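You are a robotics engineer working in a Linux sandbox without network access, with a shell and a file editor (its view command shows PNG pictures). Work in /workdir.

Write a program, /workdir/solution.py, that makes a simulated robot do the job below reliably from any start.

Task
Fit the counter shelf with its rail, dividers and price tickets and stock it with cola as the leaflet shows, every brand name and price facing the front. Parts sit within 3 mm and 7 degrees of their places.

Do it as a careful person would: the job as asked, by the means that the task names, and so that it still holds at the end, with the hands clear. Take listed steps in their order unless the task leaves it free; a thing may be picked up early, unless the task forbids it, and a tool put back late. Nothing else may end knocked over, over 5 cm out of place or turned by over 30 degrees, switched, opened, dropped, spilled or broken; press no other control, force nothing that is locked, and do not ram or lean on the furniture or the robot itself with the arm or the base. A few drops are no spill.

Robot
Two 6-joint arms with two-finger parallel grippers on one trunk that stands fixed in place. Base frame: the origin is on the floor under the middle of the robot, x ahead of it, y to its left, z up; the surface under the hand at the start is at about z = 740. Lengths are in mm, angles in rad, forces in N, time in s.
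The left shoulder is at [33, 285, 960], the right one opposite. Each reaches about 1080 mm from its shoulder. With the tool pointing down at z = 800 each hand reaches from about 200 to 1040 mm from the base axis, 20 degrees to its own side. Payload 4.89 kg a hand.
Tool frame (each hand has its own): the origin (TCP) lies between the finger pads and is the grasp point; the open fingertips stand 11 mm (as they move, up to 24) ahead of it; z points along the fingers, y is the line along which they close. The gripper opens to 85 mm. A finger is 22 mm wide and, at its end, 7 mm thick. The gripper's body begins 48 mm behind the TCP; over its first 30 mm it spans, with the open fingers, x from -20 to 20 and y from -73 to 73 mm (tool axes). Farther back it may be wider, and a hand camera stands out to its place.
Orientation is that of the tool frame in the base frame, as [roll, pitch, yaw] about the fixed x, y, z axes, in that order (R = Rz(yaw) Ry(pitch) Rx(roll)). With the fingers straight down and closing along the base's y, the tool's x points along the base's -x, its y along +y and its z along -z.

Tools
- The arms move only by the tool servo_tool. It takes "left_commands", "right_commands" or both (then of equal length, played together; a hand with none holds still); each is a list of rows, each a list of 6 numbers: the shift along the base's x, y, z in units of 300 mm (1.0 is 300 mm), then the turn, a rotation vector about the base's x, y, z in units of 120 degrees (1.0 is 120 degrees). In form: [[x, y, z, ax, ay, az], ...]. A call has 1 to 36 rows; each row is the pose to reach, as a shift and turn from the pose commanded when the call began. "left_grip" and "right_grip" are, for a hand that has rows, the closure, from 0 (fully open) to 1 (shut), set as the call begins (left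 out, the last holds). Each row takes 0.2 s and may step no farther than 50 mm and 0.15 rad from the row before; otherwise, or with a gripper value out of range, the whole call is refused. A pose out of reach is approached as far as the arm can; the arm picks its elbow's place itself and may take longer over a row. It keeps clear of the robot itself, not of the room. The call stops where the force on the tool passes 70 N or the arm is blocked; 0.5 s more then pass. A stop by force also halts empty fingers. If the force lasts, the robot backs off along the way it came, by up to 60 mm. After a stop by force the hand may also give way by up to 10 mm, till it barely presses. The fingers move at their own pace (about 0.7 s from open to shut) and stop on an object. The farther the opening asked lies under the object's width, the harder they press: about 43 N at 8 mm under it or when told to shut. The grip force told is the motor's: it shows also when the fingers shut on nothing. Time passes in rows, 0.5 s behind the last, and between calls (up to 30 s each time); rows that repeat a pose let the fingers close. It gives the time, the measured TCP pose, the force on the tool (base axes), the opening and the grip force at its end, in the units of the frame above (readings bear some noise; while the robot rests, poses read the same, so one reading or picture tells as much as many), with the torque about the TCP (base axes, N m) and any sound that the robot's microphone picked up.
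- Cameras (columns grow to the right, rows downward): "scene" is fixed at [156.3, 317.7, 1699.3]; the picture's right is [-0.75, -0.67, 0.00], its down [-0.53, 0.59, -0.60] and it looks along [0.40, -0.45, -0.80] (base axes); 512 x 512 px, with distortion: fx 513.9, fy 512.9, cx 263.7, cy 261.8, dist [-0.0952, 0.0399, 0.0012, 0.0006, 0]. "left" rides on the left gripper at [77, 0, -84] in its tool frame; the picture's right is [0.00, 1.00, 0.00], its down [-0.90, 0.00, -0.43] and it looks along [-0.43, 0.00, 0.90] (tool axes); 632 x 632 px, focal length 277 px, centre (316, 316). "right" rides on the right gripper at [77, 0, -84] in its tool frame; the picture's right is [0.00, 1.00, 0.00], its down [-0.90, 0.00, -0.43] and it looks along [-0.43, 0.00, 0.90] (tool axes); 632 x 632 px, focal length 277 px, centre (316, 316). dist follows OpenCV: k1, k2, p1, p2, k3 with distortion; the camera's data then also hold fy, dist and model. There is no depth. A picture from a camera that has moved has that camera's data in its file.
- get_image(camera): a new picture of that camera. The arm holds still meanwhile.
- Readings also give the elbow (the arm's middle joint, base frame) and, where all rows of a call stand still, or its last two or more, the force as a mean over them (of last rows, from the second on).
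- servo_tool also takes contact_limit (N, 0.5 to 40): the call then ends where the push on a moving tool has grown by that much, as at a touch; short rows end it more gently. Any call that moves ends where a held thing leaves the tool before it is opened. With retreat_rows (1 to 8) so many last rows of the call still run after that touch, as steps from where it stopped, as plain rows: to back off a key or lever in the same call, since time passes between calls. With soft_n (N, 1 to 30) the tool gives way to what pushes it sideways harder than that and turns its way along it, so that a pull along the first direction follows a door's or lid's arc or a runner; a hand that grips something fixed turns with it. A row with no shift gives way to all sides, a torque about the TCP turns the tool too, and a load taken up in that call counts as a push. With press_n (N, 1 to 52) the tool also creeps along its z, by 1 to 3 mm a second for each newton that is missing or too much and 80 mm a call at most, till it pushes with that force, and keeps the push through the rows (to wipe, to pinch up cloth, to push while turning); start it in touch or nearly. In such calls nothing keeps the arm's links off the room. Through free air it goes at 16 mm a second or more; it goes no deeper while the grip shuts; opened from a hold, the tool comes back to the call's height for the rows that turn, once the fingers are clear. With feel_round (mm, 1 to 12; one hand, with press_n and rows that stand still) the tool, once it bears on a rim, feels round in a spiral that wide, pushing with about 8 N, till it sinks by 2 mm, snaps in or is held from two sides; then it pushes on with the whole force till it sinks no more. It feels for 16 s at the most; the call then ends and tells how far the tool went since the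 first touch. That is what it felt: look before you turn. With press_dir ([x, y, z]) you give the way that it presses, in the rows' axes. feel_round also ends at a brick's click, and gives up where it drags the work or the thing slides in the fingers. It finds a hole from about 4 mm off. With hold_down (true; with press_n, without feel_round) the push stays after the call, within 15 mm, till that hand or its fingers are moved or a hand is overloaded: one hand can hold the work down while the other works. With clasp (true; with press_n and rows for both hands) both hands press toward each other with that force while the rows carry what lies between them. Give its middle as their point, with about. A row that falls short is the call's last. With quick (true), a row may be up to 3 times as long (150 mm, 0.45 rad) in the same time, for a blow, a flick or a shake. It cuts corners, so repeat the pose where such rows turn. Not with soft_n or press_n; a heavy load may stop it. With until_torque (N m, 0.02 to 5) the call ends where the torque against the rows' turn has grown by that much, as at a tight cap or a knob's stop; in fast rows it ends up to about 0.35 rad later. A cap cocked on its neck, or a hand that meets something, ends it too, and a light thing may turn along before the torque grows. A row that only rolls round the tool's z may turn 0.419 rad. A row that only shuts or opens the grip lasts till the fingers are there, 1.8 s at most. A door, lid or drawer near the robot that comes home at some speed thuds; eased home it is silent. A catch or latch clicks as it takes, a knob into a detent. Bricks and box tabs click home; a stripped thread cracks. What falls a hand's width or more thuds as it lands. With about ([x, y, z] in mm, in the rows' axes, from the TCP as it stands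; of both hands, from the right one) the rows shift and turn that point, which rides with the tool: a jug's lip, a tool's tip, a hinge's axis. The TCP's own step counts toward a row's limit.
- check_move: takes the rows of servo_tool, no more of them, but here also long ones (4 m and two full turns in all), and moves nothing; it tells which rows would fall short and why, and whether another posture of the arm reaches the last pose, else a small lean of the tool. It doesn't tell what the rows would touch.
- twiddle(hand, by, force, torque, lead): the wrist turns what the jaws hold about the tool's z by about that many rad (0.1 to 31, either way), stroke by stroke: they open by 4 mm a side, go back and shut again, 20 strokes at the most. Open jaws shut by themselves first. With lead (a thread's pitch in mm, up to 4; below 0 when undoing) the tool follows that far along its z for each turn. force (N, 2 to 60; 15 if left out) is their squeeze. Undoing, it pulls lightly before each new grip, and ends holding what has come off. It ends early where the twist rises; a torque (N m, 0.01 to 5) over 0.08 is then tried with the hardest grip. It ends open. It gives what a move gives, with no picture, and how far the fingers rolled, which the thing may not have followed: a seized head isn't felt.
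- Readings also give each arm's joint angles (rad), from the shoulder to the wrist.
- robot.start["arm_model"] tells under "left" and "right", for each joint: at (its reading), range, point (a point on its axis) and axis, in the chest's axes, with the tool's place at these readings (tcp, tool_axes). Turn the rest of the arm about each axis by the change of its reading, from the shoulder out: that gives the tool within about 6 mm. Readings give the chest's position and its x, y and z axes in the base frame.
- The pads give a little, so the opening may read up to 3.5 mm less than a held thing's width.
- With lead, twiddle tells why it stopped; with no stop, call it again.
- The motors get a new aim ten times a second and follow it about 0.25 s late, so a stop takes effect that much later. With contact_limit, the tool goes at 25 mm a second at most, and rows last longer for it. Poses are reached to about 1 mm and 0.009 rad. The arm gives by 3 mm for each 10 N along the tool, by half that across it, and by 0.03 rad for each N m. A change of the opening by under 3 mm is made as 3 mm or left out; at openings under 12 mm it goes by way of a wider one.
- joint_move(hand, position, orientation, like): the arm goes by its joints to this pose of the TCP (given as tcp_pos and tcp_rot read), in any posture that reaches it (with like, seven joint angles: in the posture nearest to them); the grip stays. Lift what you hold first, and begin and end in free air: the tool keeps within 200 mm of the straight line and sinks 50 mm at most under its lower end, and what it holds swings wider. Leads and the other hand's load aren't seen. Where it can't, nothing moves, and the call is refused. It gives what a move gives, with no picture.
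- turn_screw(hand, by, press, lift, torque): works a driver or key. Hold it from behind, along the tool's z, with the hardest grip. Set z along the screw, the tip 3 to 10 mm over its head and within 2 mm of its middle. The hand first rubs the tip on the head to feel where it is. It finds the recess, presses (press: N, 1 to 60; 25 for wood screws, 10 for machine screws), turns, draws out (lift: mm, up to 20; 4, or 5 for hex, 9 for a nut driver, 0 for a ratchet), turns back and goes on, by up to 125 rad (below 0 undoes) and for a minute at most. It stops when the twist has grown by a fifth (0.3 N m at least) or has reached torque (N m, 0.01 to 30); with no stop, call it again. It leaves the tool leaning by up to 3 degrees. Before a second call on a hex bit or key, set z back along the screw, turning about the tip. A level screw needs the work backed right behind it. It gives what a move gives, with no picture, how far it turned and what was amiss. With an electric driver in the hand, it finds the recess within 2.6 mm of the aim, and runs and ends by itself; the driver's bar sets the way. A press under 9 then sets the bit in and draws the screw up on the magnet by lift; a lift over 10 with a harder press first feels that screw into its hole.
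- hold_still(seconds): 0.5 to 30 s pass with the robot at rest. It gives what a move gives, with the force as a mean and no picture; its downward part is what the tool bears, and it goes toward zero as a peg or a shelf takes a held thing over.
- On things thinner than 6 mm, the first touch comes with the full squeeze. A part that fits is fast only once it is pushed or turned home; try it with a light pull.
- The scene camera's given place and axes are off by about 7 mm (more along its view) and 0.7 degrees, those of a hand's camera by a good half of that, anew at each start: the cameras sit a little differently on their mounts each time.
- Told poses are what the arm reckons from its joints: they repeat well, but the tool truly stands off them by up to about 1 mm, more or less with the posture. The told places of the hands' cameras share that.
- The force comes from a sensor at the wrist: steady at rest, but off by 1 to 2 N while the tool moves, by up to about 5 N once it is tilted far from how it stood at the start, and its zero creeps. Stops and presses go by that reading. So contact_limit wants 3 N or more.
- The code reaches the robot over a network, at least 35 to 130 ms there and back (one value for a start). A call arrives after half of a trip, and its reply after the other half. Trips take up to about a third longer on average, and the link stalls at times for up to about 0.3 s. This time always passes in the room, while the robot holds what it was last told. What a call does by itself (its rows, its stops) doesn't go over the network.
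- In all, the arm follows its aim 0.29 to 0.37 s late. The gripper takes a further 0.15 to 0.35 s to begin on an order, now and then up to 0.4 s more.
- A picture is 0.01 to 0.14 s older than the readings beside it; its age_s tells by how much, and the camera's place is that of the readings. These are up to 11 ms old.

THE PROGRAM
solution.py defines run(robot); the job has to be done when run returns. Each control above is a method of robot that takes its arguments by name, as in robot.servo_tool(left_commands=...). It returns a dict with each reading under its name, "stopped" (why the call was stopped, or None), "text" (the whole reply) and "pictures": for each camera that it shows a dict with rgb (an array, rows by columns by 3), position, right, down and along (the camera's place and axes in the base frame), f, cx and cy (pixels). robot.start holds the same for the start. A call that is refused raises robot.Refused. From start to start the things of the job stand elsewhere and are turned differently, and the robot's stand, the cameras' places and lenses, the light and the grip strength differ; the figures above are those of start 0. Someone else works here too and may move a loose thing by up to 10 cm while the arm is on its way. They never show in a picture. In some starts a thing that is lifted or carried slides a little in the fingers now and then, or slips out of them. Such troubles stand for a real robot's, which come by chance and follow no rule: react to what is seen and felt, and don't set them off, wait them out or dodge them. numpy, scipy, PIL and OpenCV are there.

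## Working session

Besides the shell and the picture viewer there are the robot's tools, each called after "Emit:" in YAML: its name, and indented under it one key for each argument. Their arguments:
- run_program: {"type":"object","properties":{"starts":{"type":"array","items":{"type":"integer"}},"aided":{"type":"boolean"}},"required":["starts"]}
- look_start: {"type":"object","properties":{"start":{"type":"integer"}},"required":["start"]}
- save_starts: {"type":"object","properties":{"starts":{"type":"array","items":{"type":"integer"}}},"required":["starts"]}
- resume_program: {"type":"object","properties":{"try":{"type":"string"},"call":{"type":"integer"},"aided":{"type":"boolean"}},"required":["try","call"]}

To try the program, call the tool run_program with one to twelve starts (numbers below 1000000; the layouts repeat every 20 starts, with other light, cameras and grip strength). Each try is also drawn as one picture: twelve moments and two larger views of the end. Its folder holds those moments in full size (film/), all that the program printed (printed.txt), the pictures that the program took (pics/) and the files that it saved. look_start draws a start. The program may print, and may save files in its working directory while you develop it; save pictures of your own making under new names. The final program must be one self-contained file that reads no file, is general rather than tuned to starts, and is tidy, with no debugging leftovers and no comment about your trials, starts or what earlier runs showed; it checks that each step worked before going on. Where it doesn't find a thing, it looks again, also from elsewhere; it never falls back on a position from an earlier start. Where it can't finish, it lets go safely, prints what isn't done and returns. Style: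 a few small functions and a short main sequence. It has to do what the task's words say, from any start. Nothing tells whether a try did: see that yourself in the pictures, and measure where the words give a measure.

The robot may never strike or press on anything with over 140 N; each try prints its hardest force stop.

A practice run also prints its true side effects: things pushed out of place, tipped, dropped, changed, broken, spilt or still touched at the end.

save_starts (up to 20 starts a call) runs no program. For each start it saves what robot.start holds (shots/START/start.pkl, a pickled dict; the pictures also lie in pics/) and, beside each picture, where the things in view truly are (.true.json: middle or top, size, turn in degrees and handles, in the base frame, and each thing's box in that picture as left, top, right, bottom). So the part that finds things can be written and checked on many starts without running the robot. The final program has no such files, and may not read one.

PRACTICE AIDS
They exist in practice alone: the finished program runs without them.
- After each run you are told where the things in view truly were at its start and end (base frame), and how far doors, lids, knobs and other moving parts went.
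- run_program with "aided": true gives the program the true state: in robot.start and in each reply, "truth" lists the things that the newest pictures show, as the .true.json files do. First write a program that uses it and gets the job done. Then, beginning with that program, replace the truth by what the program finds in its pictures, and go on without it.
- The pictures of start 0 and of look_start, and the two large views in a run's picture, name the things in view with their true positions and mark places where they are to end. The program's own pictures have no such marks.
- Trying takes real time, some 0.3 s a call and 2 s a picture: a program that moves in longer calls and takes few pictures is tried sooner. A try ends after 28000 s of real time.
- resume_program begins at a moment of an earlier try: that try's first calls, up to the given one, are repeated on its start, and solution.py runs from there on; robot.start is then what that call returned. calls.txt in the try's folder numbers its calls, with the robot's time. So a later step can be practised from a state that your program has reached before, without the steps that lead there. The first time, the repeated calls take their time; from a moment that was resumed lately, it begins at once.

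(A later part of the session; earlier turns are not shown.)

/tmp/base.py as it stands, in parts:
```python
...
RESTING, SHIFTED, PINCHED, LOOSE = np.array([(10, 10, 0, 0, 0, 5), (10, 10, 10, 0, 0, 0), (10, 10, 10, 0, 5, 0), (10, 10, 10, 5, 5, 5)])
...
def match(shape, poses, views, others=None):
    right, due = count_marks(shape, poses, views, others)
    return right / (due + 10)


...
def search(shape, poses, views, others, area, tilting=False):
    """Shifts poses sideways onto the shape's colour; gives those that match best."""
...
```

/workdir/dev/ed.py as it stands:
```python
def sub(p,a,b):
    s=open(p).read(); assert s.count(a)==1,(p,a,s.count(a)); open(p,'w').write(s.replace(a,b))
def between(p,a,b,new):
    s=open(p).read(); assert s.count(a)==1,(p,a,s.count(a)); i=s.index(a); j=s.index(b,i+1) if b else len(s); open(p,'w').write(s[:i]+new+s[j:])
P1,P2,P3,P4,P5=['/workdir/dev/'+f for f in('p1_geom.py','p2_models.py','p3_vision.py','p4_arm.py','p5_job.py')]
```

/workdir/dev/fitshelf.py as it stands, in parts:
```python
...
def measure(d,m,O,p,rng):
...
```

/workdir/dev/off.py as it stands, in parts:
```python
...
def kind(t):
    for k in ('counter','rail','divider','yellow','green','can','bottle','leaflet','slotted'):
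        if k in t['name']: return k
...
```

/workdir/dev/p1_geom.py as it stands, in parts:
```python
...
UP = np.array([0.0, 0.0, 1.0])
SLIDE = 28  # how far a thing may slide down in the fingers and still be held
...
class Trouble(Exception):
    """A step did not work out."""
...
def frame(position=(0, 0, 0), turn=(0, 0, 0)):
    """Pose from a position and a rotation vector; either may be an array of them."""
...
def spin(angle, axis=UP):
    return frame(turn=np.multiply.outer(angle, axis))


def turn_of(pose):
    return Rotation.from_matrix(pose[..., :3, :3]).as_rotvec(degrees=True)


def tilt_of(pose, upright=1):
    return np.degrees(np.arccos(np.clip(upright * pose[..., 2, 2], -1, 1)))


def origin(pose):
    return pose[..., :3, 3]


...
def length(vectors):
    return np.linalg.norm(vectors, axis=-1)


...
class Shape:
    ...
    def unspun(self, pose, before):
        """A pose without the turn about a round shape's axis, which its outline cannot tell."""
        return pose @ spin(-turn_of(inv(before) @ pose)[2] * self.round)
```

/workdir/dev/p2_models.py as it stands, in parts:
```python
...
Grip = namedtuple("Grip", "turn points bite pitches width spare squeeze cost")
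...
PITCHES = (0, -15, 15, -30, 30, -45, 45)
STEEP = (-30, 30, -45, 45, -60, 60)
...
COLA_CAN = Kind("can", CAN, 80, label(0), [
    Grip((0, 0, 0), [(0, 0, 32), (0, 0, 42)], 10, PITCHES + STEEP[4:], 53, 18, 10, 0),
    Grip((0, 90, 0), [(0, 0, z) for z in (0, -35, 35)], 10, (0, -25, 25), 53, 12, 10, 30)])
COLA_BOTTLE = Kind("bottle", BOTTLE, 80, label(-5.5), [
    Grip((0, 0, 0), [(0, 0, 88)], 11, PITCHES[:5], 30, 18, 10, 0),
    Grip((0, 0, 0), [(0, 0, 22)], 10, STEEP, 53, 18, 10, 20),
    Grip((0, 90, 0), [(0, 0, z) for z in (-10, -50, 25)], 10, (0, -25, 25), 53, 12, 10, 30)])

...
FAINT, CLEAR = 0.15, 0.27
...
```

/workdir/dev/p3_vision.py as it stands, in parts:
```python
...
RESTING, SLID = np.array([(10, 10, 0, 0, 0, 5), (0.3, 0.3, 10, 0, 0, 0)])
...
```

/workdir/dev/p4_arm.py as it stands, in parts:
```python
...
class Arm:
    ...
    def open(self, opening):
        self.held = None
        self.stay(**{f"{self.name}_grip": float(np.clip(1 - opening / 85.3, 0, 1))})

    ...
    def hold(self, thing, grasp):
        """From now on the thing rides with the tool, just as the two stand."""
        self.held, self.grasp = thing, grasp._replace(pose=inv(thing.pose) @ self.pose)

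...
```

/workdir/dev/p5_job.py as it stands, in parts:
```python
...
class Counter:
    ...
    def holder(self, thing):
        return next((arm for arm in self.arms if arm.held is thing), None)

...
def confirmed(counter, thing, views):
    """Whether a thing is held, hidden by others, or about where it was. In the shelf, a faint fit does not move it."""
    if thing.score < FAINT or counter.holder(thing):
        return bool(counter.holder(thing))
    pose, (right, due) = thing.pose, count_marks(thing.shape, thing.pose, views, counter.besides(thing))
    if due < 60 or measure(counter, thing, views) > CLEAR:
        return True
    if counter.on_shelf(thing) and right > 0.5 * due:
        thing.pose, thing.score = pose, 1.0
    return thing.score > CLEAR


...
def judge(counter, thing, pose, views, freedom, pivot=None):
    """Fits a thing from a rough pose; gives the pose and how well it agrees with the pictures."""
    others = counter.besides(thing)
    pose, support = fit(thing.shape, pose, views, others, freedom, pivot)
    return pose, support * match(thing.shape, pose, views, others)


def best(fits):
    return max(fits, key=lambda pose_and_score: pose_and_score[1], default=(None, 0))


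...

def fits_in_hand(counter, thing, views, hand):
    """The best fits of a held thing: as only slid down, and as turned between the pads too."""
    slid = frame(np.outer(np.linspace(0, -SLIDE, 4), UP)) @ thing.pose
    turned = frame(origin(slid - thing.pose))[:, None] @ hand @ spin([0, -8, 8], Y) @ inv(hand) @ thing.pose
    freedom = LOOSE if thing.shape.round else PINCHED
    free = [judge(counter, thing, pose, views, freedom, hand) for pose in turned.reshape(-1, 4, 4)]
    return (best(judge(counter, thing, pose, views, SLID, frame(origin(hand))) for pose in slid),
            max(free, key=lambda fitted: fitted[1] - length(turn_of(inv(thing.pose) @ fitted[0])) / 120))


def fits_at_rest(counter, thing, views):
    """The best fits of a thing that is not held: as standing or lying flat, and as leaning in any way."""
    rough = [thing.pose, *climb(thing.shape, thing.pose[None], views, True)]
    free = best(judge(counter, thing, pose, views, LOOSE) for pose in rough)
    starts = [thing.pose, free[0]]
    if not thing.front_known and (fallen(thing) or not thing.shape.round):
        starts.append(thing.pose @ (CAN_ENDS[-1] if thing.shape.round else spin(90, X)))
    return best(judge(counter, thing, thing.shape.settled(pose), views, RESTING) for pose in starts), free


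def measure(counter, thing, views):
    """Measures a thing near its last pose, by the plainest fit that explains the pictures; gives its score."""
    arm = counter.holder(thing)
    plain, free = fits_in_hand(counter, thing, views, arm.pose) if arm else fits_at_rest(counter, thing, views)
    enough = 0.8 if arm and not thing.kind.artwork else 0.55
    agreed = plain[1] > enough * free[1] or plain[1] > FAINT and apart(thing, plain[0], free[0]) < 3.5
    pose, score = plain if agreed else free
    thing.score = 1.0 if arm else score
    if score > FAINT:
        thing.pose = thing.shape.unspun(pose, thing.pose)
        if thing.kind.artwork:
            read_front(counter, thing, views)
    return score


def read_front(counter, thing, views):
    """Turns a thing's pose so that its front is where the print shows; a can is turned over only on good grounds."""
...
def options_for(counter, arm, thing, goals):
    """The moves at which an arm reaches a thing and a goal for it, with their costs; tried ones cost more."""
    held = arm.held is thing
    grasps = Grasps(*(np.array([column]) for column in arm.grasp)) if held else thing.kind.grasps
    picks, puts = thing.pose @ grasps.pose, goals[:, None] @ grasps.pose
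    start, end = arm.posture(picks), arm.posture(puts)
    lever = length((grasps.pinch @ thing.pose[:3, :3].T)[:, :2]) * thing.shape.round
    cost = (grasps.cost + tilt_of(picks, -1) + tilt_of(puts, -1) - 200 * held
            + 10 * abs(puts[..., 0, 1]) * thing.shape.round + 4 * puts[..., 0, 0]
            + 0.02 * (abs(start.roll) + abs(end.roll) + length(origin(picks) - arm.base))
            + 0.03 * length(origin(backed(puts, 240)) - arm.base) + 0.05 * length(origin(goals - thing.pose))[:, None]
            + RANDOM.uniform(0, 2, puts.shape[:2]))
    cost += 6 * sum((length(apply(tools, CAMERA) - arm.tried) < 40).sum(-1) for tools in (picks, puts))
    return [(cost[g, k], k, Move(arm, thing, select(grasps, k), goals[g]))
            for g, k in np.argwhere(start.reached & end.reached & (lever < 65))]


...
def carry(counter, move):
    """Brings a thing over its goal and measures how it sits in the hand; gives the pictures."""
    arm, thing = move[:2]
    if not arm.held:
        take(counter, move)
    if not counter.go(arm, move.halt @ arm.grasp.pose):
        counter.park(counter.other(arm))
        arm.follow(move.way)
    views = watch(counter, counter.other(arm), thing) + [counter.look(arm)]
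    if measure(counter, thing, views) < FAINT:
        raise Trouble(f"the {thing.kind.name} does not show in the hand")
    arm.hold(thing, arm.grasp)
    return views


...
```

```bash
cd /workdir; ls runs | tail -15; d=$(ls -d runs/026*63* 2>/dev/null | head -1); echo $d; grep -n -E "DROP|TROUBLE|PLAN|ASIDE|PUT|taken|measure (can|bottle)" $d/log.txt | cut -c1-230 | sed -n 1,140p
```

```text
023_start111
024_start54
024_start55
024_start56
024_start57
024_start58
024_start59
025_start1
025_start2
026_start60
026_start61
026_start62
026_start63
026_start68
026_start70
runs/026_start63
2:[70 83s 97s]   measure bottle 0.50 [564.4 387.  838. ] r[  0.    0.  178.7] [0.53, 0.53, 0.5, 0.5] lead 14 14 ERR [-0.6 -1.   0. ] yaw -0.3 tilt 0.0/0
3:[70 83s 101s]   measure bottle 0.47 [871.1 140.3 838. ] r[   0.     0.  -134.9] [0.5, 0.5, 0.46, 0.47] lead 29 14 ERR [-2.9 -1.7  0. ] yaw 0.1 tilt 0.0/0
4:[70 83s 105s]   measure bottle 0.45 [843.8 361.8 838. ] r[ 0.   0.  85.2] [0.48, 0.49, 0.45, 0.44] lead 27 14 ERR [-2.2 -2.2  0. ] yaw -1.8 tilt 0.0/0
5:[70 83s 110s]   measure bottle 0.43 [829.8 238.8 838. ] r[ 0. -0. 50.] [0.47, 0.48, 0.43, 0.43] lead 30 14 ERR [-2.2 -1.2 -0. ] yaw -1.0 tilt 0.0/0
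6:[70 83s 138s]   measure can 0.67 [ 776.1 -477.4  807. ] r[  -0.    -0.  -109.7] [0.67, 0.67, 0.67, 0.66] lead 41 14 ERR [-0.9 -1.4  0. ] yaw -1.7 tilt 0.0/0
7:[70 83s 146s]   measure can 0.65 [ 728.7 -291.8  807. ] r[  0.    0.  -19.3] [0.65, 0.64, 0.65, 0.65] lead 76 14 ERR [-1.3 -0.8  0. ] yaw -0.3 tilt 0.0/0
8:[70 83s 152s]   measure can 0.67 [ 841.  -252.5  807. ] r[  0.   -0.  -32.8] [0.67, 0.67, 0.66, 0.67] lead 35 14 ERR [-1.  -0.5  0. ] yaw -0.8 tilt 0.0/0
9:[70 83s 158s]   measure can 0.58 [ 522.  -402.7  807. ] r[   0.    -0.  -135.1] [0.61, 0.61, 0.58, 0.58] lead 30 14 ERR [-1.  -0.7  0. ] yaw -1.1 tilt 0.0/0
18:[70 83s 239s] PLAN rail [ 538.  -160.4  770.5] r[0. 0. 4.] ('right', 'tilts 0 0', 5.0, '[630.9 -51.1 792.5] r[0. 0. 0.]')
19:[80 128s 266s]   taken [ 538.7 -160.3  770.5] r[0. 0. 4.] 0.86 4.9 ERR [-1.3 -0.3 -0.5] yaw -0.0 tilt 0.0/0
25:[114 165s 306s] PUT rail  [0.21]
26:[114 165s 314s] PLAN can [ 841.  -252.5  807. ] r[  0.   -0.  -32.8] ('right', 'tilts 0 0', 53.0, '[726.4 -93.8 837. ] r[0. 0. 0.]')
27:[126 190s 332s]   taken [ 841.2 -252.   807. ] r[  0.   -0.  -32.8] 0.75 52.8 ERR [-0.8  0.   0. ] yaw -0.8 tilt 0.0/0
28:[130 199s 348s] DROP can [ 805.2 -207.3  966.6] r[  0.    0.2 -23.5]
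29:[132 202s 350s] TROUBLE the can slipped out support 0.75
31:[202 286s 422s]   measure bottle 0.49 [564.5 387.1 838. ] r[  0.    0.  178.7] [0.5, 0.51, 0.48, 0.49] lead 13 14 ERR [-0.5 -0.9  0. ] yaw -0.3 tilt 0.0/0
32:[202 286s 426s]   measure bottle 0.48 [871.7 140.5 838. ] r[   0.     0.  -134.9] [0.49, 0.49, 0.48, 0.48] lead 34 14 ERR [-2.3 -1.5  0. ] yaw 0.1 tilt 0.0/0
33:[202 286s 430s]   measure bottle 0.42 [844.1 362.1 838. ] r[ 0.   0.  85.2] [0.47, 0.47, 0.42, 0.42] lead 26 14 ERR [-1.9 -1.9  0. ] yaw -1.8 tilt 0.0/0
34:[202 286s 434s]   measure bottle 0.42 [830.3 238.8 838. ] r[-0. -0. 49.] [0.44, 0.45, 0.42, 0.42] lead 21 14 ERR [-1.7 -1.2 -0. ] yaw -2.0 tilt 0.0/0
35:[202 286s 438s]   measure can 0.69 [ 776.2 -477.5  807. ] r[  -0.    -0.  -109.7] [0.68, 0.68, 0.69, 0.69] lead 37 14 ERR [-0.8 -1.5  0. ] yaw -1.7 tilt 0.0/0
36:[202 286s 442s]   measure can 0.63 [ 728.8 -291.7  807. ] r[  0.    0.  -19.3] [0.61, 0.62, 0.62, 0.63] lead 76 14 ERR [-1.2 -0.7 -0. ] yaw -0.3 tilt 0.0/0
37:[202 286s 448s]   measure can 0.60 [ 522.  -402.7  807. ] r[   0.     0.  -135.1] [0.61, 0.6, 0.6, 0.6] lead 35 14 ERR [-1.  -0.7  0. ] yaw -1.1 tilt 0.0/0
44:[202 286s 504s]   measure can 0.64 [ 791.6 -284.1  765.7] r[89.8  7.  -7.2] [0.68, 0.68, 0.51, 0.64, 0.34] lead 6 14 ERR [-1.4 -1.1 -1.3] yaw 89.9 tilt 90.0/90
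48:[227 349s 550s]   measure can 0.36 [ 792.6 -283.7  765.8] r[90.   3.3 -4.5] [0.41, 0.39, 0.34, 0.36] lead 15 3 ERR [-0.4 -0.7 -1.2] yaw 89.2 tilt 90.0/90
49:[227 349s 564s] PLAN can [ 792.6 -283.7  765.8] r[90.   3.3 -4.5] ('right', 'tilts 30 59', 53.0, '[ 649.3 -357.4  807. ] r[ 0.  0. 60.]')
50:[227 349s 569s] PLAN can [ 649.3 -357.4  807. ] r[ 0.  0. 60.] ('right', 'tilts 0 0', 53.0, '[726.3 -94.  837. ] r[0. 0. 0.]')
51:[241 385s 592s]   taken [ 792.8 -283.6  765.8] r[90.   3.5 -4.4] 0.74 52.8 ERR [-0.2 -0.6 -0.2] yaw 90.4 tilt 90.0/90
52:[255 409s 628s]   measure can False [ 637.2 -357.2  850. ] r[ 0.3  0.  60.2] [0.07, 0.09, 0.08, 0.1, 0.07]  2 ERR [-21.8  12.8 -10. ] yaw 13.2 tilt 0.3/45
53:[255 409s 628s] TROUBLE the can does not show in the hand support 0.09
55:[293 454s 689s]   measure bottle 0.50 [564.3 387.  838. ] r[  0.    0.  178.7] [0.51, 0.51, 0.5, 0.5] lead 12 9 ERR [-0.7 -1.   0. ] yaw -0.3 tilt 0.0/0
56:[293 454s 692s]   measure bottle 0.52 [871.1 140.4 838. ] r[   0.     0.  -133.9] [0.53, 0.53, 0.52, 0.51] lead 23 9 ERR [-2.9 -1.6  0. ] yaw 1.1 tilt 0.0/0
57:[293 454s 695s]   measure bottle 0.43 [843.9 362.4 838. ] r[ 0.  -0.  85.2] [0.48, 0.48, 0.43, 0.43] lead 20 9 ERR [-2.1 -1.6  0. ] yaw -1.8 tilt 0.0/0
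58:[293 454s 697s]   measure bottle 0.44 [829.9 238.9 838. ] r[-0. -0. 49.] [0.46, 0.47, 0.44, 0.44] lead 16 9 ERR [-2.1 -1.1 -0. ] yaw -2.0 tilt 0.0/0
59:[293 454s 702s]   measure can 0.38 [ 775.7 -477.   807. ] r[  -0.    -0.  -109.7] [0.38, 0.36, 0.38, 0.38] lead 7 9 ERR [-1.3 -1.   0. ] yaw -1.7 tilt 0.0/0
60:[293 454s 706s]   measure can 0.15 [ 670.2 -360.2  793.4] r[ 26.6  17.7 -19.5] [0.0, 0.15, 0.0, 0.06] lead 0 9 ERR [ 23.2 -30.2  26.4] yaw -41.4 tilt 31.8/90
67:[293 454s 740s]   measure can 0.63 [ 645.4 -330.1  765.8] r[ 52.3 -73.7 -15.1] [0.3, 0.33, 0.31, 0.32, 0.63] lead 18 9 ERR [-1.6 -0.1 -1.2] yaw -90.2 tilt 90.0/90
70:[293 454s 741s] PLAN can [ 637.2 -357.2  850. ] r[ 0.3  0.  60.2] None
71:[293 454s 742s] PLAN can [ 637.2 -357.2  850. ] r[ 0.3  0.  60.2] ('right', 'tilts 59 59', 53.0, '[ 629.3 -477.4  807. ] r[ 0.  0. 90.]')
72:[293 454s 746s] PLAN can [ 629.3 -477.4  807. ] r[ 0.  0. 90.] ('right', 'tilts 0 0', 53.0, '[726.1 -93.8 837. ] r[ 0.  0. -0.]')
73:[307 497s 795s]   measure can False [ 616.8 -477.7  849.9] r[ 0.   0.2 90. ] [0.04, 0.06, 0.04, 0.04, 0.06]  2 ERR [-24.2   1.3  -9.1] yaw 12.0 tilt 0.2/43
74:[307 497s 795s] TROUBLE the can does not show in the hand support 0.06
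76:[347 543s 853s]   measure bottle 0.49 [564.5 387.1 838. ] r[  0.    0.  178.7] [0.49, 0.49, 0.48, 0.49] lead 13 9 ERR [-0.5 -0.9  0. ] yaw -0.3 tilt 0.0/0
77:[347 543s 854s]   measure bottle 0.49 [871.1 140.3 838. ] r[   0.     0.  -134.9] [0.49, 0.5, 0.49, 0.49] lead 23 9 ERR [-2.9 -1.7  0. ] yaw 0.1 tilt 0.0/0
78:[347 543s 856s]   measure bottle 0.43 [844.  362.5 838. ] r[ 0.  -0.  86.2] [0.46, 0.46, 0.4, 0.43] lead 19 9 ERR [-2.  -1.5  0. ] yaw -0.8 tilt 0.0/0
79:[347 543s 857s]   measure bottle 0.44 [830.2 238.9 838. ] r[-0. -0. 50.] [0.43, 0.46, 0.4, 0.44] lead 17 9 ERR [-1.8 -1.1 -0. ] yaw -1.0 tilt 0.0/0
80:[347 543s 860s]   measure can 0.67 [ 775.8 -476.7  807. ] r[  -0.     0.  -109.7] [0.69, 0.3, 0.67, 0.67] lead 11 9 ERR [-1.2 -0.7  0. ] yaw -1.7 tilt 0.0/0
87:[347 543s 870s]   measure can 0.55 [ 645.7 -330.7  765.7] r[ 51.4 -74.3 -14.6] [0.57, 0.58, 0.54, 0.55] lead 37 9 ERR [-1.3 -0.7 -1.3] yaw -90.6 tilt 90.0/90
90:[347 543s 870s] PLAN can [ 616.8 -477.7  849.9] r[ 0.   0.2 90. ] None
91:[347 543s 871s] PLAN can [ 616.8 -477.7  849.9] r[ 0.   0.2 90. ] ('right', 'tilts 59 59', 53.0, '[ 629.3 -477.4  807. ] r[ 0.  0. 90.]')
92:[347 543s 875s] PLAN can [ 629.3 -477.4  807. ] r[ 0.  0. 90.] ('right', 'tilts 0 0', 53.0, '[726.3 -93.9 837. ] r[ 0.  0. -0.]')
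93:[355 569s 903s]   measure can False [ 616.8 -477.7  849.9] r[ 0.   0.2 90. ] [0.05, 0.03, 0.04, 0.04, 0.03]  2 ERR [-24.2   0.3  -9.1] yaw 12.0 tilt 0.2/42
94:[355 569s 903s] TROUBLE the can does not show in the hand support 0.06
96:[395 616s 967s]   measure bottle 0.50 [564.3 387.2 838. ] r[  0.    0.  179.7] [0.51, 0.52, 0.5, 0.5] lead 13 9 ERR [-0.7 -0.8  0. ] yaw 0.7 tilt 0.0/0
97:[395 616s 970s]   measure bottle 0.49 [871.4 140.3 838. ] r[   0.     0.  -134.9] [0.51, 0.51, 0.49, 0.48] lead 26 9 ERR [-2.6 -1.7  0. ] yaw 0.1 tilt 0.0/0
98:[395 616s 973s]   measure bottle 0.42 [844.3 362.5 838. ] r[ 0.  -0.  85.2] [0.47, 0.49, 0.4, 0.42] lead 24 9 ERR [-1.7 -1.5 -0. ] yaw -1.8 tilt 0.0/0
99:[395 616s 975s]   measure bottle 0.45 [830.2 239.  838. ] r[-0. -0. 50.] [0.46, 0.46, 0.43, 0.45] lead 16 9 ERR [-1.8 -1.  -0. ] yaw -1.0 tilt 0.0/0
100:[395 616s 979s]   measure can 0.60 [ 775.5 -476.7  807. ] r[  -0.     0.  -109.7] [0.66, 0.66, 0.6, 0.6] lead 13 9 ERR [-1.5 -0.7 -0. ] yaw -1.7 tilt 0.0/0
101:[395 616s 983s]   measure can 0.55 [ 521.6 -402.2  807. ] r[   0.     0.  -133.1] [0.52, 0.51, 0.55, 0.49] lead 5 9 ERR [-1.4 -0.2  0. ] yaw 0.9 tilt 0.0/0
108:[395 616s 994s]   measure can 0.54 [ 645.6 -330.7  765.7] r[ 51.4 -74.3 -14.6] [0.57, 0.57, 0.54, 0.54] lead 36 9 ERR [-1.4 -0.7 -1.3] yaw -90.6 tilt 90.0/90
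111:[395 616s 994s] PLAN can [ 616.8 -477.7  849.9] r[ 0.   0.2 90. ] None
112:[395 616s 997s] PLAN can [ 616.8 -477.7  849.9] r[ 0.   0.2 90. ] ('right', 'tilts 59 59', 53.0, '[ 549.3 -477.4  807. ] r[  0.   0. 120.]')
113:[395 616s 1010s] PLAN can [ 549.3 -477.4  807. ] r[  0.   0. 120.] ('right', 'tilts 0 0', 53.0, '[726.2 -93.9 837. ] r[ 0.  0. -0.]')
114:[403 648s 1046s]   measure can False [ 536.8 -477.2  850.7] r[  0.    0.  119.7] [0.06, 0.13, 0.05, 0.08, 0.08]  2 ERR [-21.2 -10.2  -8.3] yaw 11.7 tilt 0.0/42
115:[403 648s 1046s] TROUBLE the can does not show in the hand support 0.10
117:[441 694s 1107s]   measure bottle 0.50 [564.3 386.9 838. ] r[  0.   -0.  178.7] [0.51, 0.52, 0.49, 0.5] lead 12 9 ERR [-0.7 -1.1  0. ] yaw -0.3 tilt 0.0/0
118:[441 694s 1108s]   measure bottle 0.50 [871.4 140.5 838. ] r[   0.     0.  -134.9] [0.5, 0.51, 0.5, 0.49] lead 26 9 ERR [-2.6 -1.5  0. ] yaw 0.1 tilt 0.0/0
119:[441 694s 1110s]   measure bottle 0.45 [844.1 362.1 838. ] r[-0.  -0.  85.2] [0.46, 0.47, 0.43, 0.45] lead 20 9 ERR [-1.9 -1.9  0. ] yaw -1.8 tilt 0.0/0
120:[441 694s 1111s]   measure bottle 0.48 [830.  238.8 838. ] r[-0. -0. 50.] [0.47, 0.48, 0.45, 0.48] lead 15 9 ERR [-2.  -1.2 -0. ] yaw -1.0 tilt 0.0/0
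121:[441 694s 1113s]   measure can 0.49 [ 775.  -476.1  807. ] r[  -0.     0.  -109.7] [0.66, 0.65, 0.49, 0.48] lead 32 9 ERR [-2.  -0.1 -0. ] yaw -1.7 tilt 0.0/0
122:[441 694s 1115s]   measure can 0.51 [ 520.6 -403.2  807. ] r[   0.     0.  -133.1] [0.7, 0.69, 0.51, 0.48] lead 41 9 ERR [-2.4 -1.2  0. ] yaw 0.9 tilt 0.0/0
129:[441 694s 1123s]   measure can 0.62 [ 645.8 -330.9  765.7] r[ 51.3 -74.3 -14.7] [0.61, 0.62, 0.61, 0.62] lead 3 9 ERR [-1.2 -0.9 -1.3] yaw -90.7 tilt 90.0/90
132:[441 694s 1123s] PLAN can [ 536.8 -477.2  850.7] r[  0.    0.  119.7] None
133:[441 694s 1126s] PLAN can [ 536.8 -477.2  850.7] r[  0.    0.  119.7] ('right', 'tilts 59 59', 53.0, '[ 629.3 -477.4  807. ] r[  0.   0. 120.]')
134:[441 694s 1135s] PLAN can [ 629.3 -477.4  807. ] r[  0.   0. 120.] ('right', 'tilts 0 0', 53.0, '[726.2 -93.8 837. ] r[ 0.  0. -0.]')
135:[451 723s 1167s]   measure can False [ 616.9 -477.7  850.4] r[  0.    0.  119.7] [0.05, 0.06, 0.06, 0.06, 0.07]  2 ERR [-21.1 -10.7  -7.6] yaw 10.7 tilt 0.0/41
136:[451 723s 1167s] TROUBLE the can does not show in the hand support 0.07
138:[491 770s 1225s]   measure bottle 0.51 [564.4 387.  838. ] r[  0.   -0.  178.7] [0.51, 0.51, 0.5, 0.51] lead 13 9 ERR [-0.6 -1.   0. ] yaw -0.3 tilt 0.0/0
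139:[491 770s 1227s]   measure bottle 0.52 [870.7 140.3 838. ] r[   0.     0.  -134.9] [0.51, 0.52, 0.52, 0.52] lead 25 9 ERR [-3.3 -1.7  0. ] yaw 0.1 tilt 0.0/0
140:[491 770s 1229s]   measure bottle 0.46 [843.6 362.1 838. ] r[ 0.  -0.  86.2] [0.47, 0.48, 0.46, 0.46] lead 20 9 ERR [-2.4 -1.9  0. ] yaw -0.8 tilt 0.0/0
141:[491 770s 1230s]   measure bottle 0.42 [829.7 239.  838. ] r[-0. -0. 50.] [0.42, 0.43, 0.42, 0.41] lead 16 9 ERR [-2.3 -1.  -0. ] yaw -1.0 tilt 0.0/0
142:[491 770s 1233s]   measure can 0.54 [ 775.7 -476.6  807. ] r[  -0.     0.  -108.7] [0.72, 0.72, 0.54, 0.53] lead 36 9 ERR [-1.3 -0.6 -0. ] yaw -0.7 tilt 0.0/0
143:[491 770s 1235s]   measure can 0.40 [ 522.  -402.1  807. ] r[  -0.     0.  -133.1] [0.45, 0.4, 0.38, 0.4] lead 11 9 ERR [-1.  -0.1  0. ] yaw 0.9 tilt 0.0/0
150:[491 770s 1243s]   measure can 0.55 [ 645.8 -330.4  765.7] r[ 52.2 -73.8 -15.3] [0.56, 0.57, 0.55, 0.55] lead 29 9 ERR [-1.2 -0.4 -1.3] yaw -90.5 tilt 90.0/90
153:[491 770s 1243s] PLAN can [ 616.9 -477.7  850.4] r[  0.    0.  119.7] None
154:[491 770s 1244s] PLAN can [ 616.9 -477.7  850.4] r[  0.    0.  119.7] ('right', 'tilts 59 59', 53.0, '[ 689.3 -417.4  807. ] r[  0.   0. 120.]')
155:[491 770s 1252s] PLAN can [ 689.3 -417.4  807. ] r[  0.   0. 120.] ('right', 'tilts 0 0', 53.0, '[726.2 -93.8 837. ] r[0. 0. 0.]')
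156:[501 798s 1284s]   measure can False [ 677.2 -418.   849.7] r[  0.1   0.3 120. ] [0.07, 0.06, 0.07, 0.05, 0.07]  2 ERR [-20.8 -11.   -8.3] yaw 11.0 tilt 0.2/40
157:[501 798s 1284s] TROUBLE the can does not show in the hand support 0.09
159:[541 844s 1345s]   measure bottle 0.51 [564.4 387.  838. ] r[  0.    0.  178.7] [0.52, 0.52, 0.51, 0.5] lead 14 9 ERR [-0.6 -1.   0. ] yaw -0.3 tilt 0.0/0
160:[541 844s 1348s]   measure bottle 0.50 [870.9 140.4 838. ] r[   0.     0.  -134.9] [0.49, 0.51, 0.49, 0.5] lead 29 9 ERR [-3.1 -1.6  0. ] yaw 0.1 tilt 0.0/0
161:[541 844s 1350s]   measure bottle 0.44 [843.8 362.3 838. ] r[ 0.  -0.  86.2] [0.46, 0.47, 0.44, 0.43] lead 21 9 ERR [-2.2 -1.7  0. ] yaw -0.8 tilt 0.0/0
162:[541 844s 1351s]   measure bottle 0.42 [829.7 238.9 838. ] r[-0. -0. 50.] [0.42, 0.41, 0.42, 0.41] lead 19 9 ERR [-2.3 -1.1 -0. ] yaw -1.0 tilt 0.0/0
163:[541 844s 1354s]   measure can 0.34 [ 772.9 -476.6  807. ] r[  -0.     0.  -108.7] [0.55, 0.55, 0.34, 0.32] lead 50 9 ERR [-4.1 -0.6 -0. ] yaw -0.7 tilt 0.0/0
170:[541 844s 1362s]   measure can 0.59 [ 645.9 -331.1  765.7] r[ 52.1 -73.8 -15.4] [0.6, 0.61, 0.59, 0.58] lead 56 9 ERR [-1.1 -1.1 -1.3] yaw -90.6 tilt 90.0/90
173:[541 844s 1362s] PLAN can [ 677.2 -418.   849.7] r[  0.1   0.3 120. ] None
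174:[541 844s 1364s] PLAN can [ 677.2 -418.   849.7] r[  0.1   0.3 120. ] ('right', 'tilts 59 59', 53.0, '[ 689.3 -417.4  807. ] r[ 0.  0. 60.]')
175:[541 844s 1370s] PLAN can [ 689.3 -417.4  807. ] r[ 0.  0. 60.] ('right', 'tilts 0 0', 53.0, '[726.1 -93.8 837. ] r[ 0.  0. -0.]')
176:[553 874s 1404s]   measure can False [ 677.4 -417.6  850.3] r[ 0.3 -0.  60.2] [0.03, 0.07, 0.03, 0.05, 0.05]  2 ERR [-19.6  11.4  -7.7] yaw 11.2 tilt 0.3/39
177:[553 874s 1404s] TROUBLE the can does not show in the hand support 0.04
179:[591 919s 1463s]   measure bottle 0.52 [564.5 387.2 838. ] r[  0.    0.  178.7] [0.53, 0.54, 0.52, 0.51] lead 12 9 ERR [-0.5 -0.8  0. ] yaw -0.3 tilt 0.0/0
180:[591 919s 1465s]   measure bottle 0.50 [871.6 140.5 838. ] r[   0.     0.  -134.9] [0.51, 0.53, 0.49, 0.5] lead 27 9 ERR [-2.4 -1.5  0. ] yaw 0.1 tilt 0.0/0
181:[591 919s 1466s]   measure bottle 0.45 [844.3 362.3 838. ] r[ 0.  -0.  85.2] [0.51, 0.5, 0.45, 0.45] lead 20 9 ERR [-1.7 -1.7  0. ] yaw -1.8 tilt 0.0/0
182:[591 919s 1468s]   measure bottle 0.45 [830.2 238.9 838. ] r[-0. -0. 49.] [0.45, 0.45, 0.45, 0.44] lead 16 9 ERR [-1.8 -1.1 -0. ] yaw -2.0 tilt 0.0/0
183:[591 919s 1470s]   measure can 0.57 [ 775.5 -476.9  807. ] r[  -0.     0.  -110.7] [0.56, 0.58, 0.54, 0.57] lead 6 9 ERR [-1.5 -0.9 -0. ] yaw -2.7 tilt 0.0/0
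190:[591 919s 1478s]   measure can 0.69 [ 645.7 -330.6  765.7] r[ 52.1 -73.8 -15.3] [0.62, 0.69, 0.61, 0.69] lead 11 9 ERR [-1.3 -0.6 -1.3] yaw -90.5 tilt 90.0/90
193:[591 919s 1479s] PLAN can [ 677.4 -417.6  850.3] r[ 0.3 -0.  60.2] None
194:[591 919s 1481s] PLAN can [ 677.4 -417.6  850.3] r[ 0.3 -0.  60.2] ('right', 'tilts 59 59', 53.0, '[ 689.3 -417.4  807. ] r[  0.   0. 120.]')
195:[591 919s 1489s] PLAN can [ 689.3 -417.4  807. ] r[  0.   0. 120.] ('right', 'tilts 0 0', 53.0, '[726.1 -93.9 837. ] r[ 0.  0. -0.]')
196:[605 951s 1526s]   measure can False [ 676.8 -417.8  850.3] r[ -0.1   0.1 120.1] [0.04, 0.06, 0.05, 0.05, 0.05]  2 ERR [-20.2 -10.8  -7.7] yaw 11.1 tilt 0.1/39
197:[605 951s 1526s] TROUBLE the can does not show in the hand support 0.08
199:[645 997s 1586s]   measure bottle 0.50 [564.2 387.  838. ] r[  0.   -0.  178.7] [0.51, 0.51, 0.49, 0.5] lead 13 9 ERR [-0.8 -1.   0. ] yaw -0.3 tilt 0.0/0
200:[645 997s 1587s]   measure bottle 0.51 [871.  140.4 838. ] r[   0.     0.  -134.9] [0.52, 0.52, 0.51, 0.51] lead 29 9 ERR [-3.  -1.6  0. ] yaw 0.1 tilt 0.0/0
201:[645 997s 1588s]   measure bottle 0.46 [843.6 362.2 838. ] r[ 0.  -0.  86.2] [0.48, 0.48, 0.46, 0.45] lead 21 9 ERR [-2.4 -1.8  0. ] yaw -0.8 tilt 0.0/0
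202:[645 997s 1589s]   measure bottle 0.41 [829.7 238.9 838. ] r[-0. -0. 50.] [0.4, 0.41, 0.41, 0.41] lead 16 9 ERR [-2.3 -1.1 -0. ] yaw -1.0 tilt 0.0/0
203:[645 997s 1590s]   measure can 0.58 [ 775.2 -477.   805.2] r[  -0.6    0.7 -109.7] [0.58, 0.56, 0.28, 0.28] lead 38 9 ERR [-1.8 -1.  -1.8] yaw -1.7 tilt 0.8/0
204:[645 997s 1592s]   measure can 0.53 [ 521.9 -402.2  807. ] r[   0.     0.  -133.1] [0.5, 0.56, 0.53, 0.52] lead 5 9 ERR [-1.1 -0.2  0. ] yaw 0.9 tilt 0.0/0
211:[645 997s 1595s]   measure can 0.57 [ 645.6 -330.9  765.7] r[ 52.6 -73.5 -16.3] [0.59, 0.59, 0.57, 0.56] lead 49 9 ERR [-1.4 -0.9 -1.3] yaw -90.8 tilt 90.0/90
214:[645 997s 1596s] PLAN can [ 676.8 -417.8  850.3] r[ -0.1   0.1 120.1] None
215:[645 997s 1597s] PLAN can [ 676.8 -417.8  850.3] r[ -0.1   0.1 120.1] ('right', 'tilts 59 59', 53.0, '[ 629.3 -477.4  807. ] r[ 0.  0. 90.]')
216:[645 997s 1606s] PLAN can [ 629.3 -477.4  807. ] r[ 0.  0. 90.] ('right', 'tilts 0 0', 53.0, '[726.1 -93.9 837. ] r[ 0.  0. -0.]')
217:[655 1026s 1636s]   measure can False [ 616.9 -477.7  849.5] r[ 0.2  0.2 90.1] [0.05, 0.05, 0.04, 0.04, 0.04]  2 ERR [-23.1   0.3  -7.5] yaw 11.1 tilt 0.3/38
218:[655 1026s 1636s] TROUBLE the can does not show in the hand support 0.07
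220:[695 1071s 1694s]   measure bottle 0.49 [564.3 387.  838. ] r[  0.   -0.  178.7] [0.5, 0.51, 0.49, 0.49] lead 13 9 ERR [-0.7 -1.   0. ] yaw -0.3 tilt 0.0/0
221:[695 1071s 1695s]   measure bottle 0.49 [871.3 140.3 838. ] r[   0.     0.  -133.9] [0.5, 0.51, 0.48, 0.49] lead 24 9 ERR [-2.7 -1.7  0. ] yaw 1.1 tilt 0.0/0
222:[695 1071s 1696s]   measure bottle 0.46 [844.1 362.3 838. ] r[ 0.  -0.  86.2] [0.45, 0.49, 0.43, 0.46] lead 20 9 ERR [-1.9 -1.7  0. ] yaw -0.8 tilt 0.0/0
223:[695 1071s 1698s]   measure bottle 0.44 [829.8 238.8 838. ] r[-0. -0. 50.] [0.44, 0.47, 0.43, 0.44] lead 16 9 ERR [-2.2 -1.2 -0. ] yaw -1.0 tilt 0.0/0
224:[695 1071s 1699s]   measure can 0.68 [ 775.6 -476.7  807. ] r[  -0.     0.  -109.7] [0.7, 0.21, 0.68, 0.68] lead 11 9 ERR [-1.4 -0.7 -0. ] yaw -1.7 tilt 0.0/0
231:[695 1071s 1704s]   measure can 0.53 [ 645.6 -330.5  765.7] r[ 51.4 -74.3 -14.6] [0.57, 0.57, 0.53, 0.53] lead 37 9 ERR [-1.4 -0.5 -1.3] yaw -90.6 tilt 90.0/90
234:[695 1071s 1704s] PLAN can [ 616.9 -477.7  849.5] r[ 0.2  0.2 90.1] None
235:[695 1071s 1705s] PLAN can [ 616.9 -477.7  849.5] r[ 0.2  0.2 90.1] ('right', 'tilts 59 59', 53.0, '[ 629.3 -477.4  807. ] r[  0.   0. 120.]')
236:[695 1071s 1714s] PLAN can [ 629.3 -477.4  807. ] r[  0.   0. 120.] ('right', 'tilts 0 0', 53.0, '[726.2 -93.9 837. ] r[ 0.  0. -0.]')
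237:[705 1101s 1746s]   measure can False [ 617.1 -478.1  850. ] r[ -0.1   0.1 120. ] [0.07, 0.06, 0.06, 0.06, 0.06]  2 ERR [-19.9 -10.1  -7. ] yaw 11.0 tilt 0.1/38
238:[705 1101s 1746s] TROUBLE the can does not show in the hand support 0.09
240:[745 1147s 1804s]   measure bottle 0.49 [564.5 386.9 838. ] r[  0.    0.  178.7] [0.51, 0.49, 0.49, 0.49] lead 13 9 ERR [-0.5 -1.1  0. ] yaw -0.3 tilt 0.0/0
241:[745 1147s 1806s]   measure bottle 0.52 [870.8 140.3 838. ] r[   0.    -0.  -134.9] [0.48, 0.5, 0.5, 0.52] lead 25 9 ERR [-3.2 -1.7  0. ] yaw 0.1 tilt 0.0/0
242:[745 1147s 1807s]   measure bottle 0.45 [844.  362.2 838. ] r[ 0.  -0.  85.2] [0.45, 0.47, 0.44, 0.45] lead 21 9 ERR [-2.  -1.8  0. ] yaw -1.8 tilt 0.0/0
243:[745 1147s 1808s]   measure bottle 0.44 [830.1 238.8 838. ] r[-0. -0. 49.] [0.43, 0.44, 0.44, 0.44] lead 16 9 ERR [-1.9 -1.2 -0. ] yaw -2.0 tilt 0.0/0
244:[745 1147s 1809s]   measure can 0.50 [ 775.6 -476.7  807. ] r[  -0.     0.  -108.7] [0.71, 0.72, 0.5, 0.5] lead 35 9 ERR [-1.4 -0.7 -0. ] yaw -0.7 tilt 0.0/0
245:[745 1147s 1810s]   measure can 0.40 [ 521.9 -402.3  807. ] r[   0.     0.  -133.1] [0.45, 0.4, 0.4, 0.4] lead 11 9 ERR [-1.1 -0.3  0. ] yaw 0.9 tilt 0.0/0
252:[745 1147s 1815s]   measure can 0.56 [ 645.8 -330.5  765.7] r[ 52.2 -73.8 -15.2] [0.57, 0.57, 0.56, 0.56] lead 29 9 ERR [-1.2 -0.5 -1.3] yaw -90.4 tilt 90.0/90
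```

```bash
cd /workdir/dev; mkdir -p /tmp/bak26; cp p[1-5]_*.py /tmp/bak26/; cat > /tmp/e1.py <<'EOF'
from ed import *
between(P5, 'def fits_in_hand(', 'def fits_at_rest(', '''def fits_in_hand(counter, thing, views, hand):
    """The best fits of a held thing: as only slid down, and as turned between the pads too, if need be by far."""
    slides = frame(np.outer(np.linspace(0, -SLIDE, 4), UP))
    turned, swung = ((slides[:, None] @ hand @ spin(angles, Y) @ inv(hand) @ thing.pose).reshape(-1, 4, 4)
                     for angles in ([0, -8, 8], np.arange(-100, 101, 5)))
    freedom = LOOSE if thing.shape.round else PINCHED
    free = [judge(counter, thing, pose, views, freedom, hand) for pose in turned]
    if best(free)[1] < CLEAR:
        likely = swung[np.argsort(-match(thing.shape, swung, views))[:8]]
        free += [judge(counter, thing, pose, views, freedom, hand) for pose in likely]
    return (best(judge(counter, thing, pose, views, SLID, frame(origin(hand))) for pose in slides @ thing.pose),
            max(free, key=lambda fitted: fitted[1] - min(length(turn_of(inv(thing.pose) @ fitted[0])), 20) / 120))


''')
sub(P5, '''        if thing.kind.artwork:
            read_front(counter, thing, views)
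    return score
''', '''        if thing.kind.artwork:
            read_front(counter, thing, views)
        if arm:
            arm.hold(thing, arm.grasp)
    return score
''')
sub(P5, '''        raise Trouble(f"the {thing.kind.name} does not show in the hand")
    arm.hold(thing, arm.grasp)
''', '''        raise Trouble(f"the {thing.kind.name} does not show in the hand")
''')
sub(P5, '''    if thing.score < FAINT or counter.holder(thing):
        return bool(counter.holder(thing))
''', '''    if thing.score < FAINT and not counter.holder(thing):
        return False
''')
sub(P5, '''    cost = (grasps.cost + tilt_of(picks, -1) + tilt_of(puts, -1) - 200 * held
''', '''    cost = (grasps.cost + lever + tilt_of(picks, -1) + tilt_of(puts, -1) - 200 * held
''')
sub(P2, '''    Grip((0, 0, 0), [(0, 0, 32), (0, 0, 42)], 10, PITCHES + STEEP[4:], 53, 18, 10, 0),
''', '''    Grip((0, 0, 0), [(0, 0, 32), (0, 0, 42)], 10, PITCHES + STEEP[4:], 53, 18, 10, 0),
    Grip((0, 0, 0), [(0, 0, 8)], 10, STEEP[2:], 53, 18, 10, 10),
''')
sub(P2, '''    Grip((0, 0, 0), [(0, 0, 22)], 10, STEEP, 53, 18, 10, 20),
''', '''    Grip((0, 0, 0), [(0, 0, 22), (0, 0, 0)], 10, STEEP, 53, 18, 10, 20),
''')
EOF
python /tmp/e1.py 2>&1 || PYTHONPATH=. python /tmp/e1.py; grep -n "def confirmed" -A12 p5_job.py; cat t57.py; cat off.py
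```

```text
Traceback (most recent call last):
  File "/tmp/e1.py", line 1, in <module>
    from ed import *
ModuleNotFoundError: No module named 'ed'
182:def confirmed(counter, thing, views):
183-    """Whether a thing is held, hidden by others, or about where it was. In the shelf, a faint fit does not move it."""
184-    if thing.score < FAINT and not counter.holder(thing):
185-        return False
186-    pose, (right, due) = thing.pose, count_marks(thing.shape, thing.pose, views, counter.besides(thing))
187-    if due < 60 or measure(counter, thing, views) > CLEAR:
188-        return True
189-    if counter.on_shelf(thing) and right > 0.5 * due:
190-        thing.pose, thing.score = pose, 1.0
191-    return thing.score > CLEAR
192-
193-
194-def find_leaflet(counter, views):
exec(open("/workdir/dev/off.py").read())
R=np.random.default_rng(int(sys.argv[1])); K=KD[sys.argv[2]]
for it in range(int(sys.argv[3])):
    lay=int(R.integers(20)); c=world(lay)
    c.things=[t for t in c.things if t.kind not in (RAIL,DIVIDER)]
    for p in PLACES[:4]: c.things.append(Thing(p.kind.shape,c.goal(p),p.kind))
    th=[t for t in c.things if t.kind is K][int(R.integers(4))]; pl=[p for p in PLACES if p.kind is K][int(R.integers(4))]; home=origin(th.pose).copy()
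    while True:
        th.pose=th.shape.grounded(frame(home+R.normal(size=3)*90)@spin(R.uniform(0,360))@spin(90,Y)@spin(R.uniform(0,360)),0)
        if c.room(c.arms[0],th).tree.query(apply(th.pose,th.kind.load))[0].min()>2 and not inside(apply(th.pose,th.kind.load),c.besides(th),1).any() and origin(th.pose)[0]>450: break
    t=time.time(); d=plan(c,th,c.goal(pl)[None],th.kind.lift,c.arms); out=['direct' if d else 'nodirect']; p0=show(th.pose)
    for a in c.arms: a.tried=np.zeros((0,3))
    for step in range(4):
        if not fallen(th) and plan(c,th,c.goal(pl)[None],th.kind.lift,c.arms): out.append('IN'); break
        m=plan_aside(c,th,pl,c.arms)
        if not m: out.append('NONE'); break
        th.pose=m.goal; out.append('aside%.0f'%tilt_of(th.pose))
    print(lay,p0,out,'%.0fs'%(time.time()-t),flush=True)
import sys,glob,pickle,time,os,re
sys.path.insert(0,'/workdir/dev')
for _f in sorted(glob.glob('/workdir/dev/p[1-5]_*.py')): exec(compile(open(_f).read(),_f,'exec'))
KD=dict(rail=RAIL,divider=DIVIDER,yellow=YELLOW_TICKET,green=GREEN_TICKET,can=COLA_CAN,bottle=COLA_BOTTLE)
def kind(t):
    for k in ('counter','rail','divider','yellow','green','can','bottle','leaflet','slotted'):
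        if k in t['name']: return k
def tpose(t):
    k=kind(t); return frame(np.array(t['centre'])-(50*UP if k=='counter' else 0),UP*(t['yaw']+(0 if k=='divider' else 90)))
def layouts():
    out={}
    for l in open('/workdir/all.txt'):
        if l.startswith('---'): cur=out.setdefault(int(l.split()[1]),[]); continue
        m=re.match(r'\s+(.*?) (\[.*?\]) (\[.*?\]) (\S+)',l); cur.append(dict(name=m[1],centre=eval(m[2]),yaw=float(m[4])))
    return out
def show(p): return '%s r%s'%(origin(p).round(1),turn_of(p).round(1))
def draw(v,items,others=(),z=1.):
    im=cv2.resize(v.raw,None,fx=z,fy=z,interpolation=cv2.INTER_CUBIC)
    for shape,pose in items:
        pts,px,out=trace(shape,pose,v,[o for o in others if o.pose is not pose],2,np.eye(4)); p0=v.project(apply(pose,pts))
        for p,q in zip(p0,px): cv2.circle(im,tuple(((p+.5)*z*8-4).astype(int)),int(5*min(z,2)),(0,255,0) if length(p-q)<1 else (255,0,0),-1,cv2.LINE_AA,3)
    return im
def crop(v,th,W,size=380):
    px=v.project(apply(th.pose,th.shape.skin)); lo,hi=px.min(0),px.max(0); r=(hi-lo).max()/2+8; c=(lo+hi)/2; z=min(8,size/2/r)
    im=draw(v,[(th.shape,th.pose)],W,z); return cv2.getRectSubPix(im,(size,size),tuple(map(float,c*z)))[::-1,::-1,::-1]
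def mont(ims,n,f='/workdir/pics/a.png'):
    ims=list(ims)
    while len(ims)%n: ims.append(ims[0]*0)
    cv2.imwrite(f,np.vstack([np.hstack(ims[i:i+n]) for i in range(0,len(ims),n)]))
class Dummy:
    def __init__(s,n): s.start=pickle.load(open(f'/workdir/shots/{n}/start.pkl','rb'))
def world(n):
    c=Counter(Dummy(n))
    for a in c.arms: a.pose=a.aim=a.rest
    for t in layouts()[n]:
        k=kind(t)
        if k=='counter': c.shelf=Thing(SHELF,tpose(t))
        elif k in KD: c.things.append(Thing(KD[k].shape,tpose(t),KD[k])); c.things[-1].front_known=True
        elif k=='leaflet': c.leaflet=Thing(LEAFLET,tpose(t)@frame((-97,0,-133)))
    rail=[t.pose for t in c.things if t.kind is RAIL][0]
    c.rack=Thing(RACK,rail@frame((-36,0,-30))); c.field=np.percentile([origin(t.pose)[:2] for t in c.things],[0,100],axis=0)
    c.area=origin(c.shelf.pose)[:2]+[[-267,-700],[490,700]]
    return c
np.set_printoptions(suppress=True,linewidth=200)
def calls(run):
    f=open(f'/workdir/runs/{run}/calls.pkl','rb'); out=[]
    try:
        while True: out.append(pickle.load(f))
    except EOFError: return out
def pics(run,ns,ncol,sc=.6,f='/workdir/pics/a.png'):
    C=calls(run); ims=[]
    for n in ns:
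        im=list(C[n][2]['pictures'].values())[0]['rgb'][::-1,::-1,::-1]
        im=cv2.resize(im,None,fx=sc,fy=sc,interpolation=cv2.INTER_AREA if sc<1 else cv2.INTER_CUBIC); cv2.putText(im,'%d %s'%(n,C[n][1].get('camera','')),(5,15),0,.5,(0,0,255),2); ims.append(im)
    mont(ims,ncol,f)
```

```bash
cd /workdir; python - <<'EOF'
import glob,re,collections,numpy as np
S=collections.defaultdict(list)
for f in glob.glob('runs/02[2-6]*/log.txt'):
    L=open(f).read().split('\n')
    for a,b in zip(L,L[1:]):
        if ' taken ' in a and 'measure' in b:
            m=re.search(r'measure (.*?) (False|\d\.\d+)',b); S[m[1]].append(0 if m[2]=='False' else float(m[2]))
for k,v in S.items(): print(k,len(v),np.percentile(v,[0,2,5,10,50,100]).round(2))
EOF
cd dev; cat > /tmp/e2.py <<'EOF'
from ed import *
sub(P5, '''    if thing.score < FAINT and not counter.holder(thing):
        return False
''', '''    if counter.holder(thing):
        measure(counter, thing, views, CLEAR)
        return True
    if thing.score < FAINT:
        return False
''')
sub(P5, '''def measure(counter, thing, views):
''', '''def measure(counter, thing, views, needed=FAINT):
''')
sub(P5, '''    if score > FAINT:
        thing.pose = thing.shape.unspun(pose, thing.pose)
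''', '''    if score > needed:
        thing.pose = thing.shape.unspun(pose, thing.pose)
''')
EOF
PYTHONPATH=. python /tmp/e2.py; nproc; (python t57.py 1 can 10 > /tmp/a1.txt 2>&1 & python t57.py 2 bottle 10 > /tmp/a2.txt 2>&1 & wait); cat /tmp/a1.txt /tmp/a2.txt
```

```text
2
9 [ 801.7 -394.3  765.8] r[-93.7 -29.   69.6] ['direct', 'aside0', 'IN'] 11s
19 [ 456.8 -348.5  765.8] r[ 56.1 -73.1 -37.2] ['nodirect', 'aside0', 'IN'] 7s
9 [ 914.9 -332.4  765.7] r[ 22.3 119.4 120.8] ['nodirect', 'aside0', 'IN'] 13s
6 [ 586.3 -352.   765.7] r[123.5 -18.  124.7] ['nodirect', 'aside90', 'aside0', 'IN'] 12s
5 [ 498.  -335.2  765.8] r[-23.7 -89.4  39.6] ['nodirect', 'aside0', 'IN'] 6s
12 [ 507.3 -375.   765.8] r[-55.3  72.9  31.2] ['nodirect', 'aside90', 'aside0', 'IN'] 18s
16 [ 553.6 -307.2  765.8] r[-25.7  90.5  50.4] ['nodirect', 'aside0', 'IN'] 7s
10 [ 611.2 -354.   765.8] r[ 23.5  87.1 -10.9] ['direct', 'aside0', 'IN'] 11s
1 [ 500.6 -307.9  765.7] r[115.3   3.1 112.2] ['nodirect', 'aside0', 'IN'] 12s
7 [ 513.9 -526.6  765.8] r[ 84.5 -36.5 -36.5] ['direct', 'aside0', 'IN'] 9s
16 [758.6 267.3 767. ] r[ 96.9 -27.4 -79.1] ['nodirect', 'aside0', 'IN'] 8s
5 [746.1 124.8 767.1] r[-86.6 -42.8 -63.4] ['direct', 'aside0', 'IN'] 16s
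19 [852.9 221.8 767.1] r[101.3   9.1 -82.1] ['direct', 'aside0', 'IN'] 9s
1 [475.2 265.2 767.1] r[82.1 41.9 37.3] ['direct', 'aside0', 'IN'] 8s
17 [643.3 232.7 767. ] r[ 90.   -6.4 -13.5] ['direct', 'aside0', 'IN'] 7s
7 [539.6 267.8 767.1] r[ 78.8 -46.  -28.8] ['nodirect', 'aside0', 'IN'] 16s
4 [852.6 454.5 767.1] r[-33.3  84.8 -27. ] ['nodirect', 'aside0', 'IN'] 7s
6 [689.  369.2 767. ] r[ 107.3   38.1 -109.7] ['direct', 'aside0', 'IN'] 8s
17 [967.  118.1 767. ] r[-50.6  88.   81.5] ['direct', 'aside0', 'IN'] 8s
19 [508.6 333.6 767.1] r[ 95.5 -12.4 -62.2] ['direct', 'aside0', 'IN'] 15sTraceback (most recent call last):
  File "<stdin>", line 7, in <module>
TypeError: 'NoneType' object is not subscriptable
```

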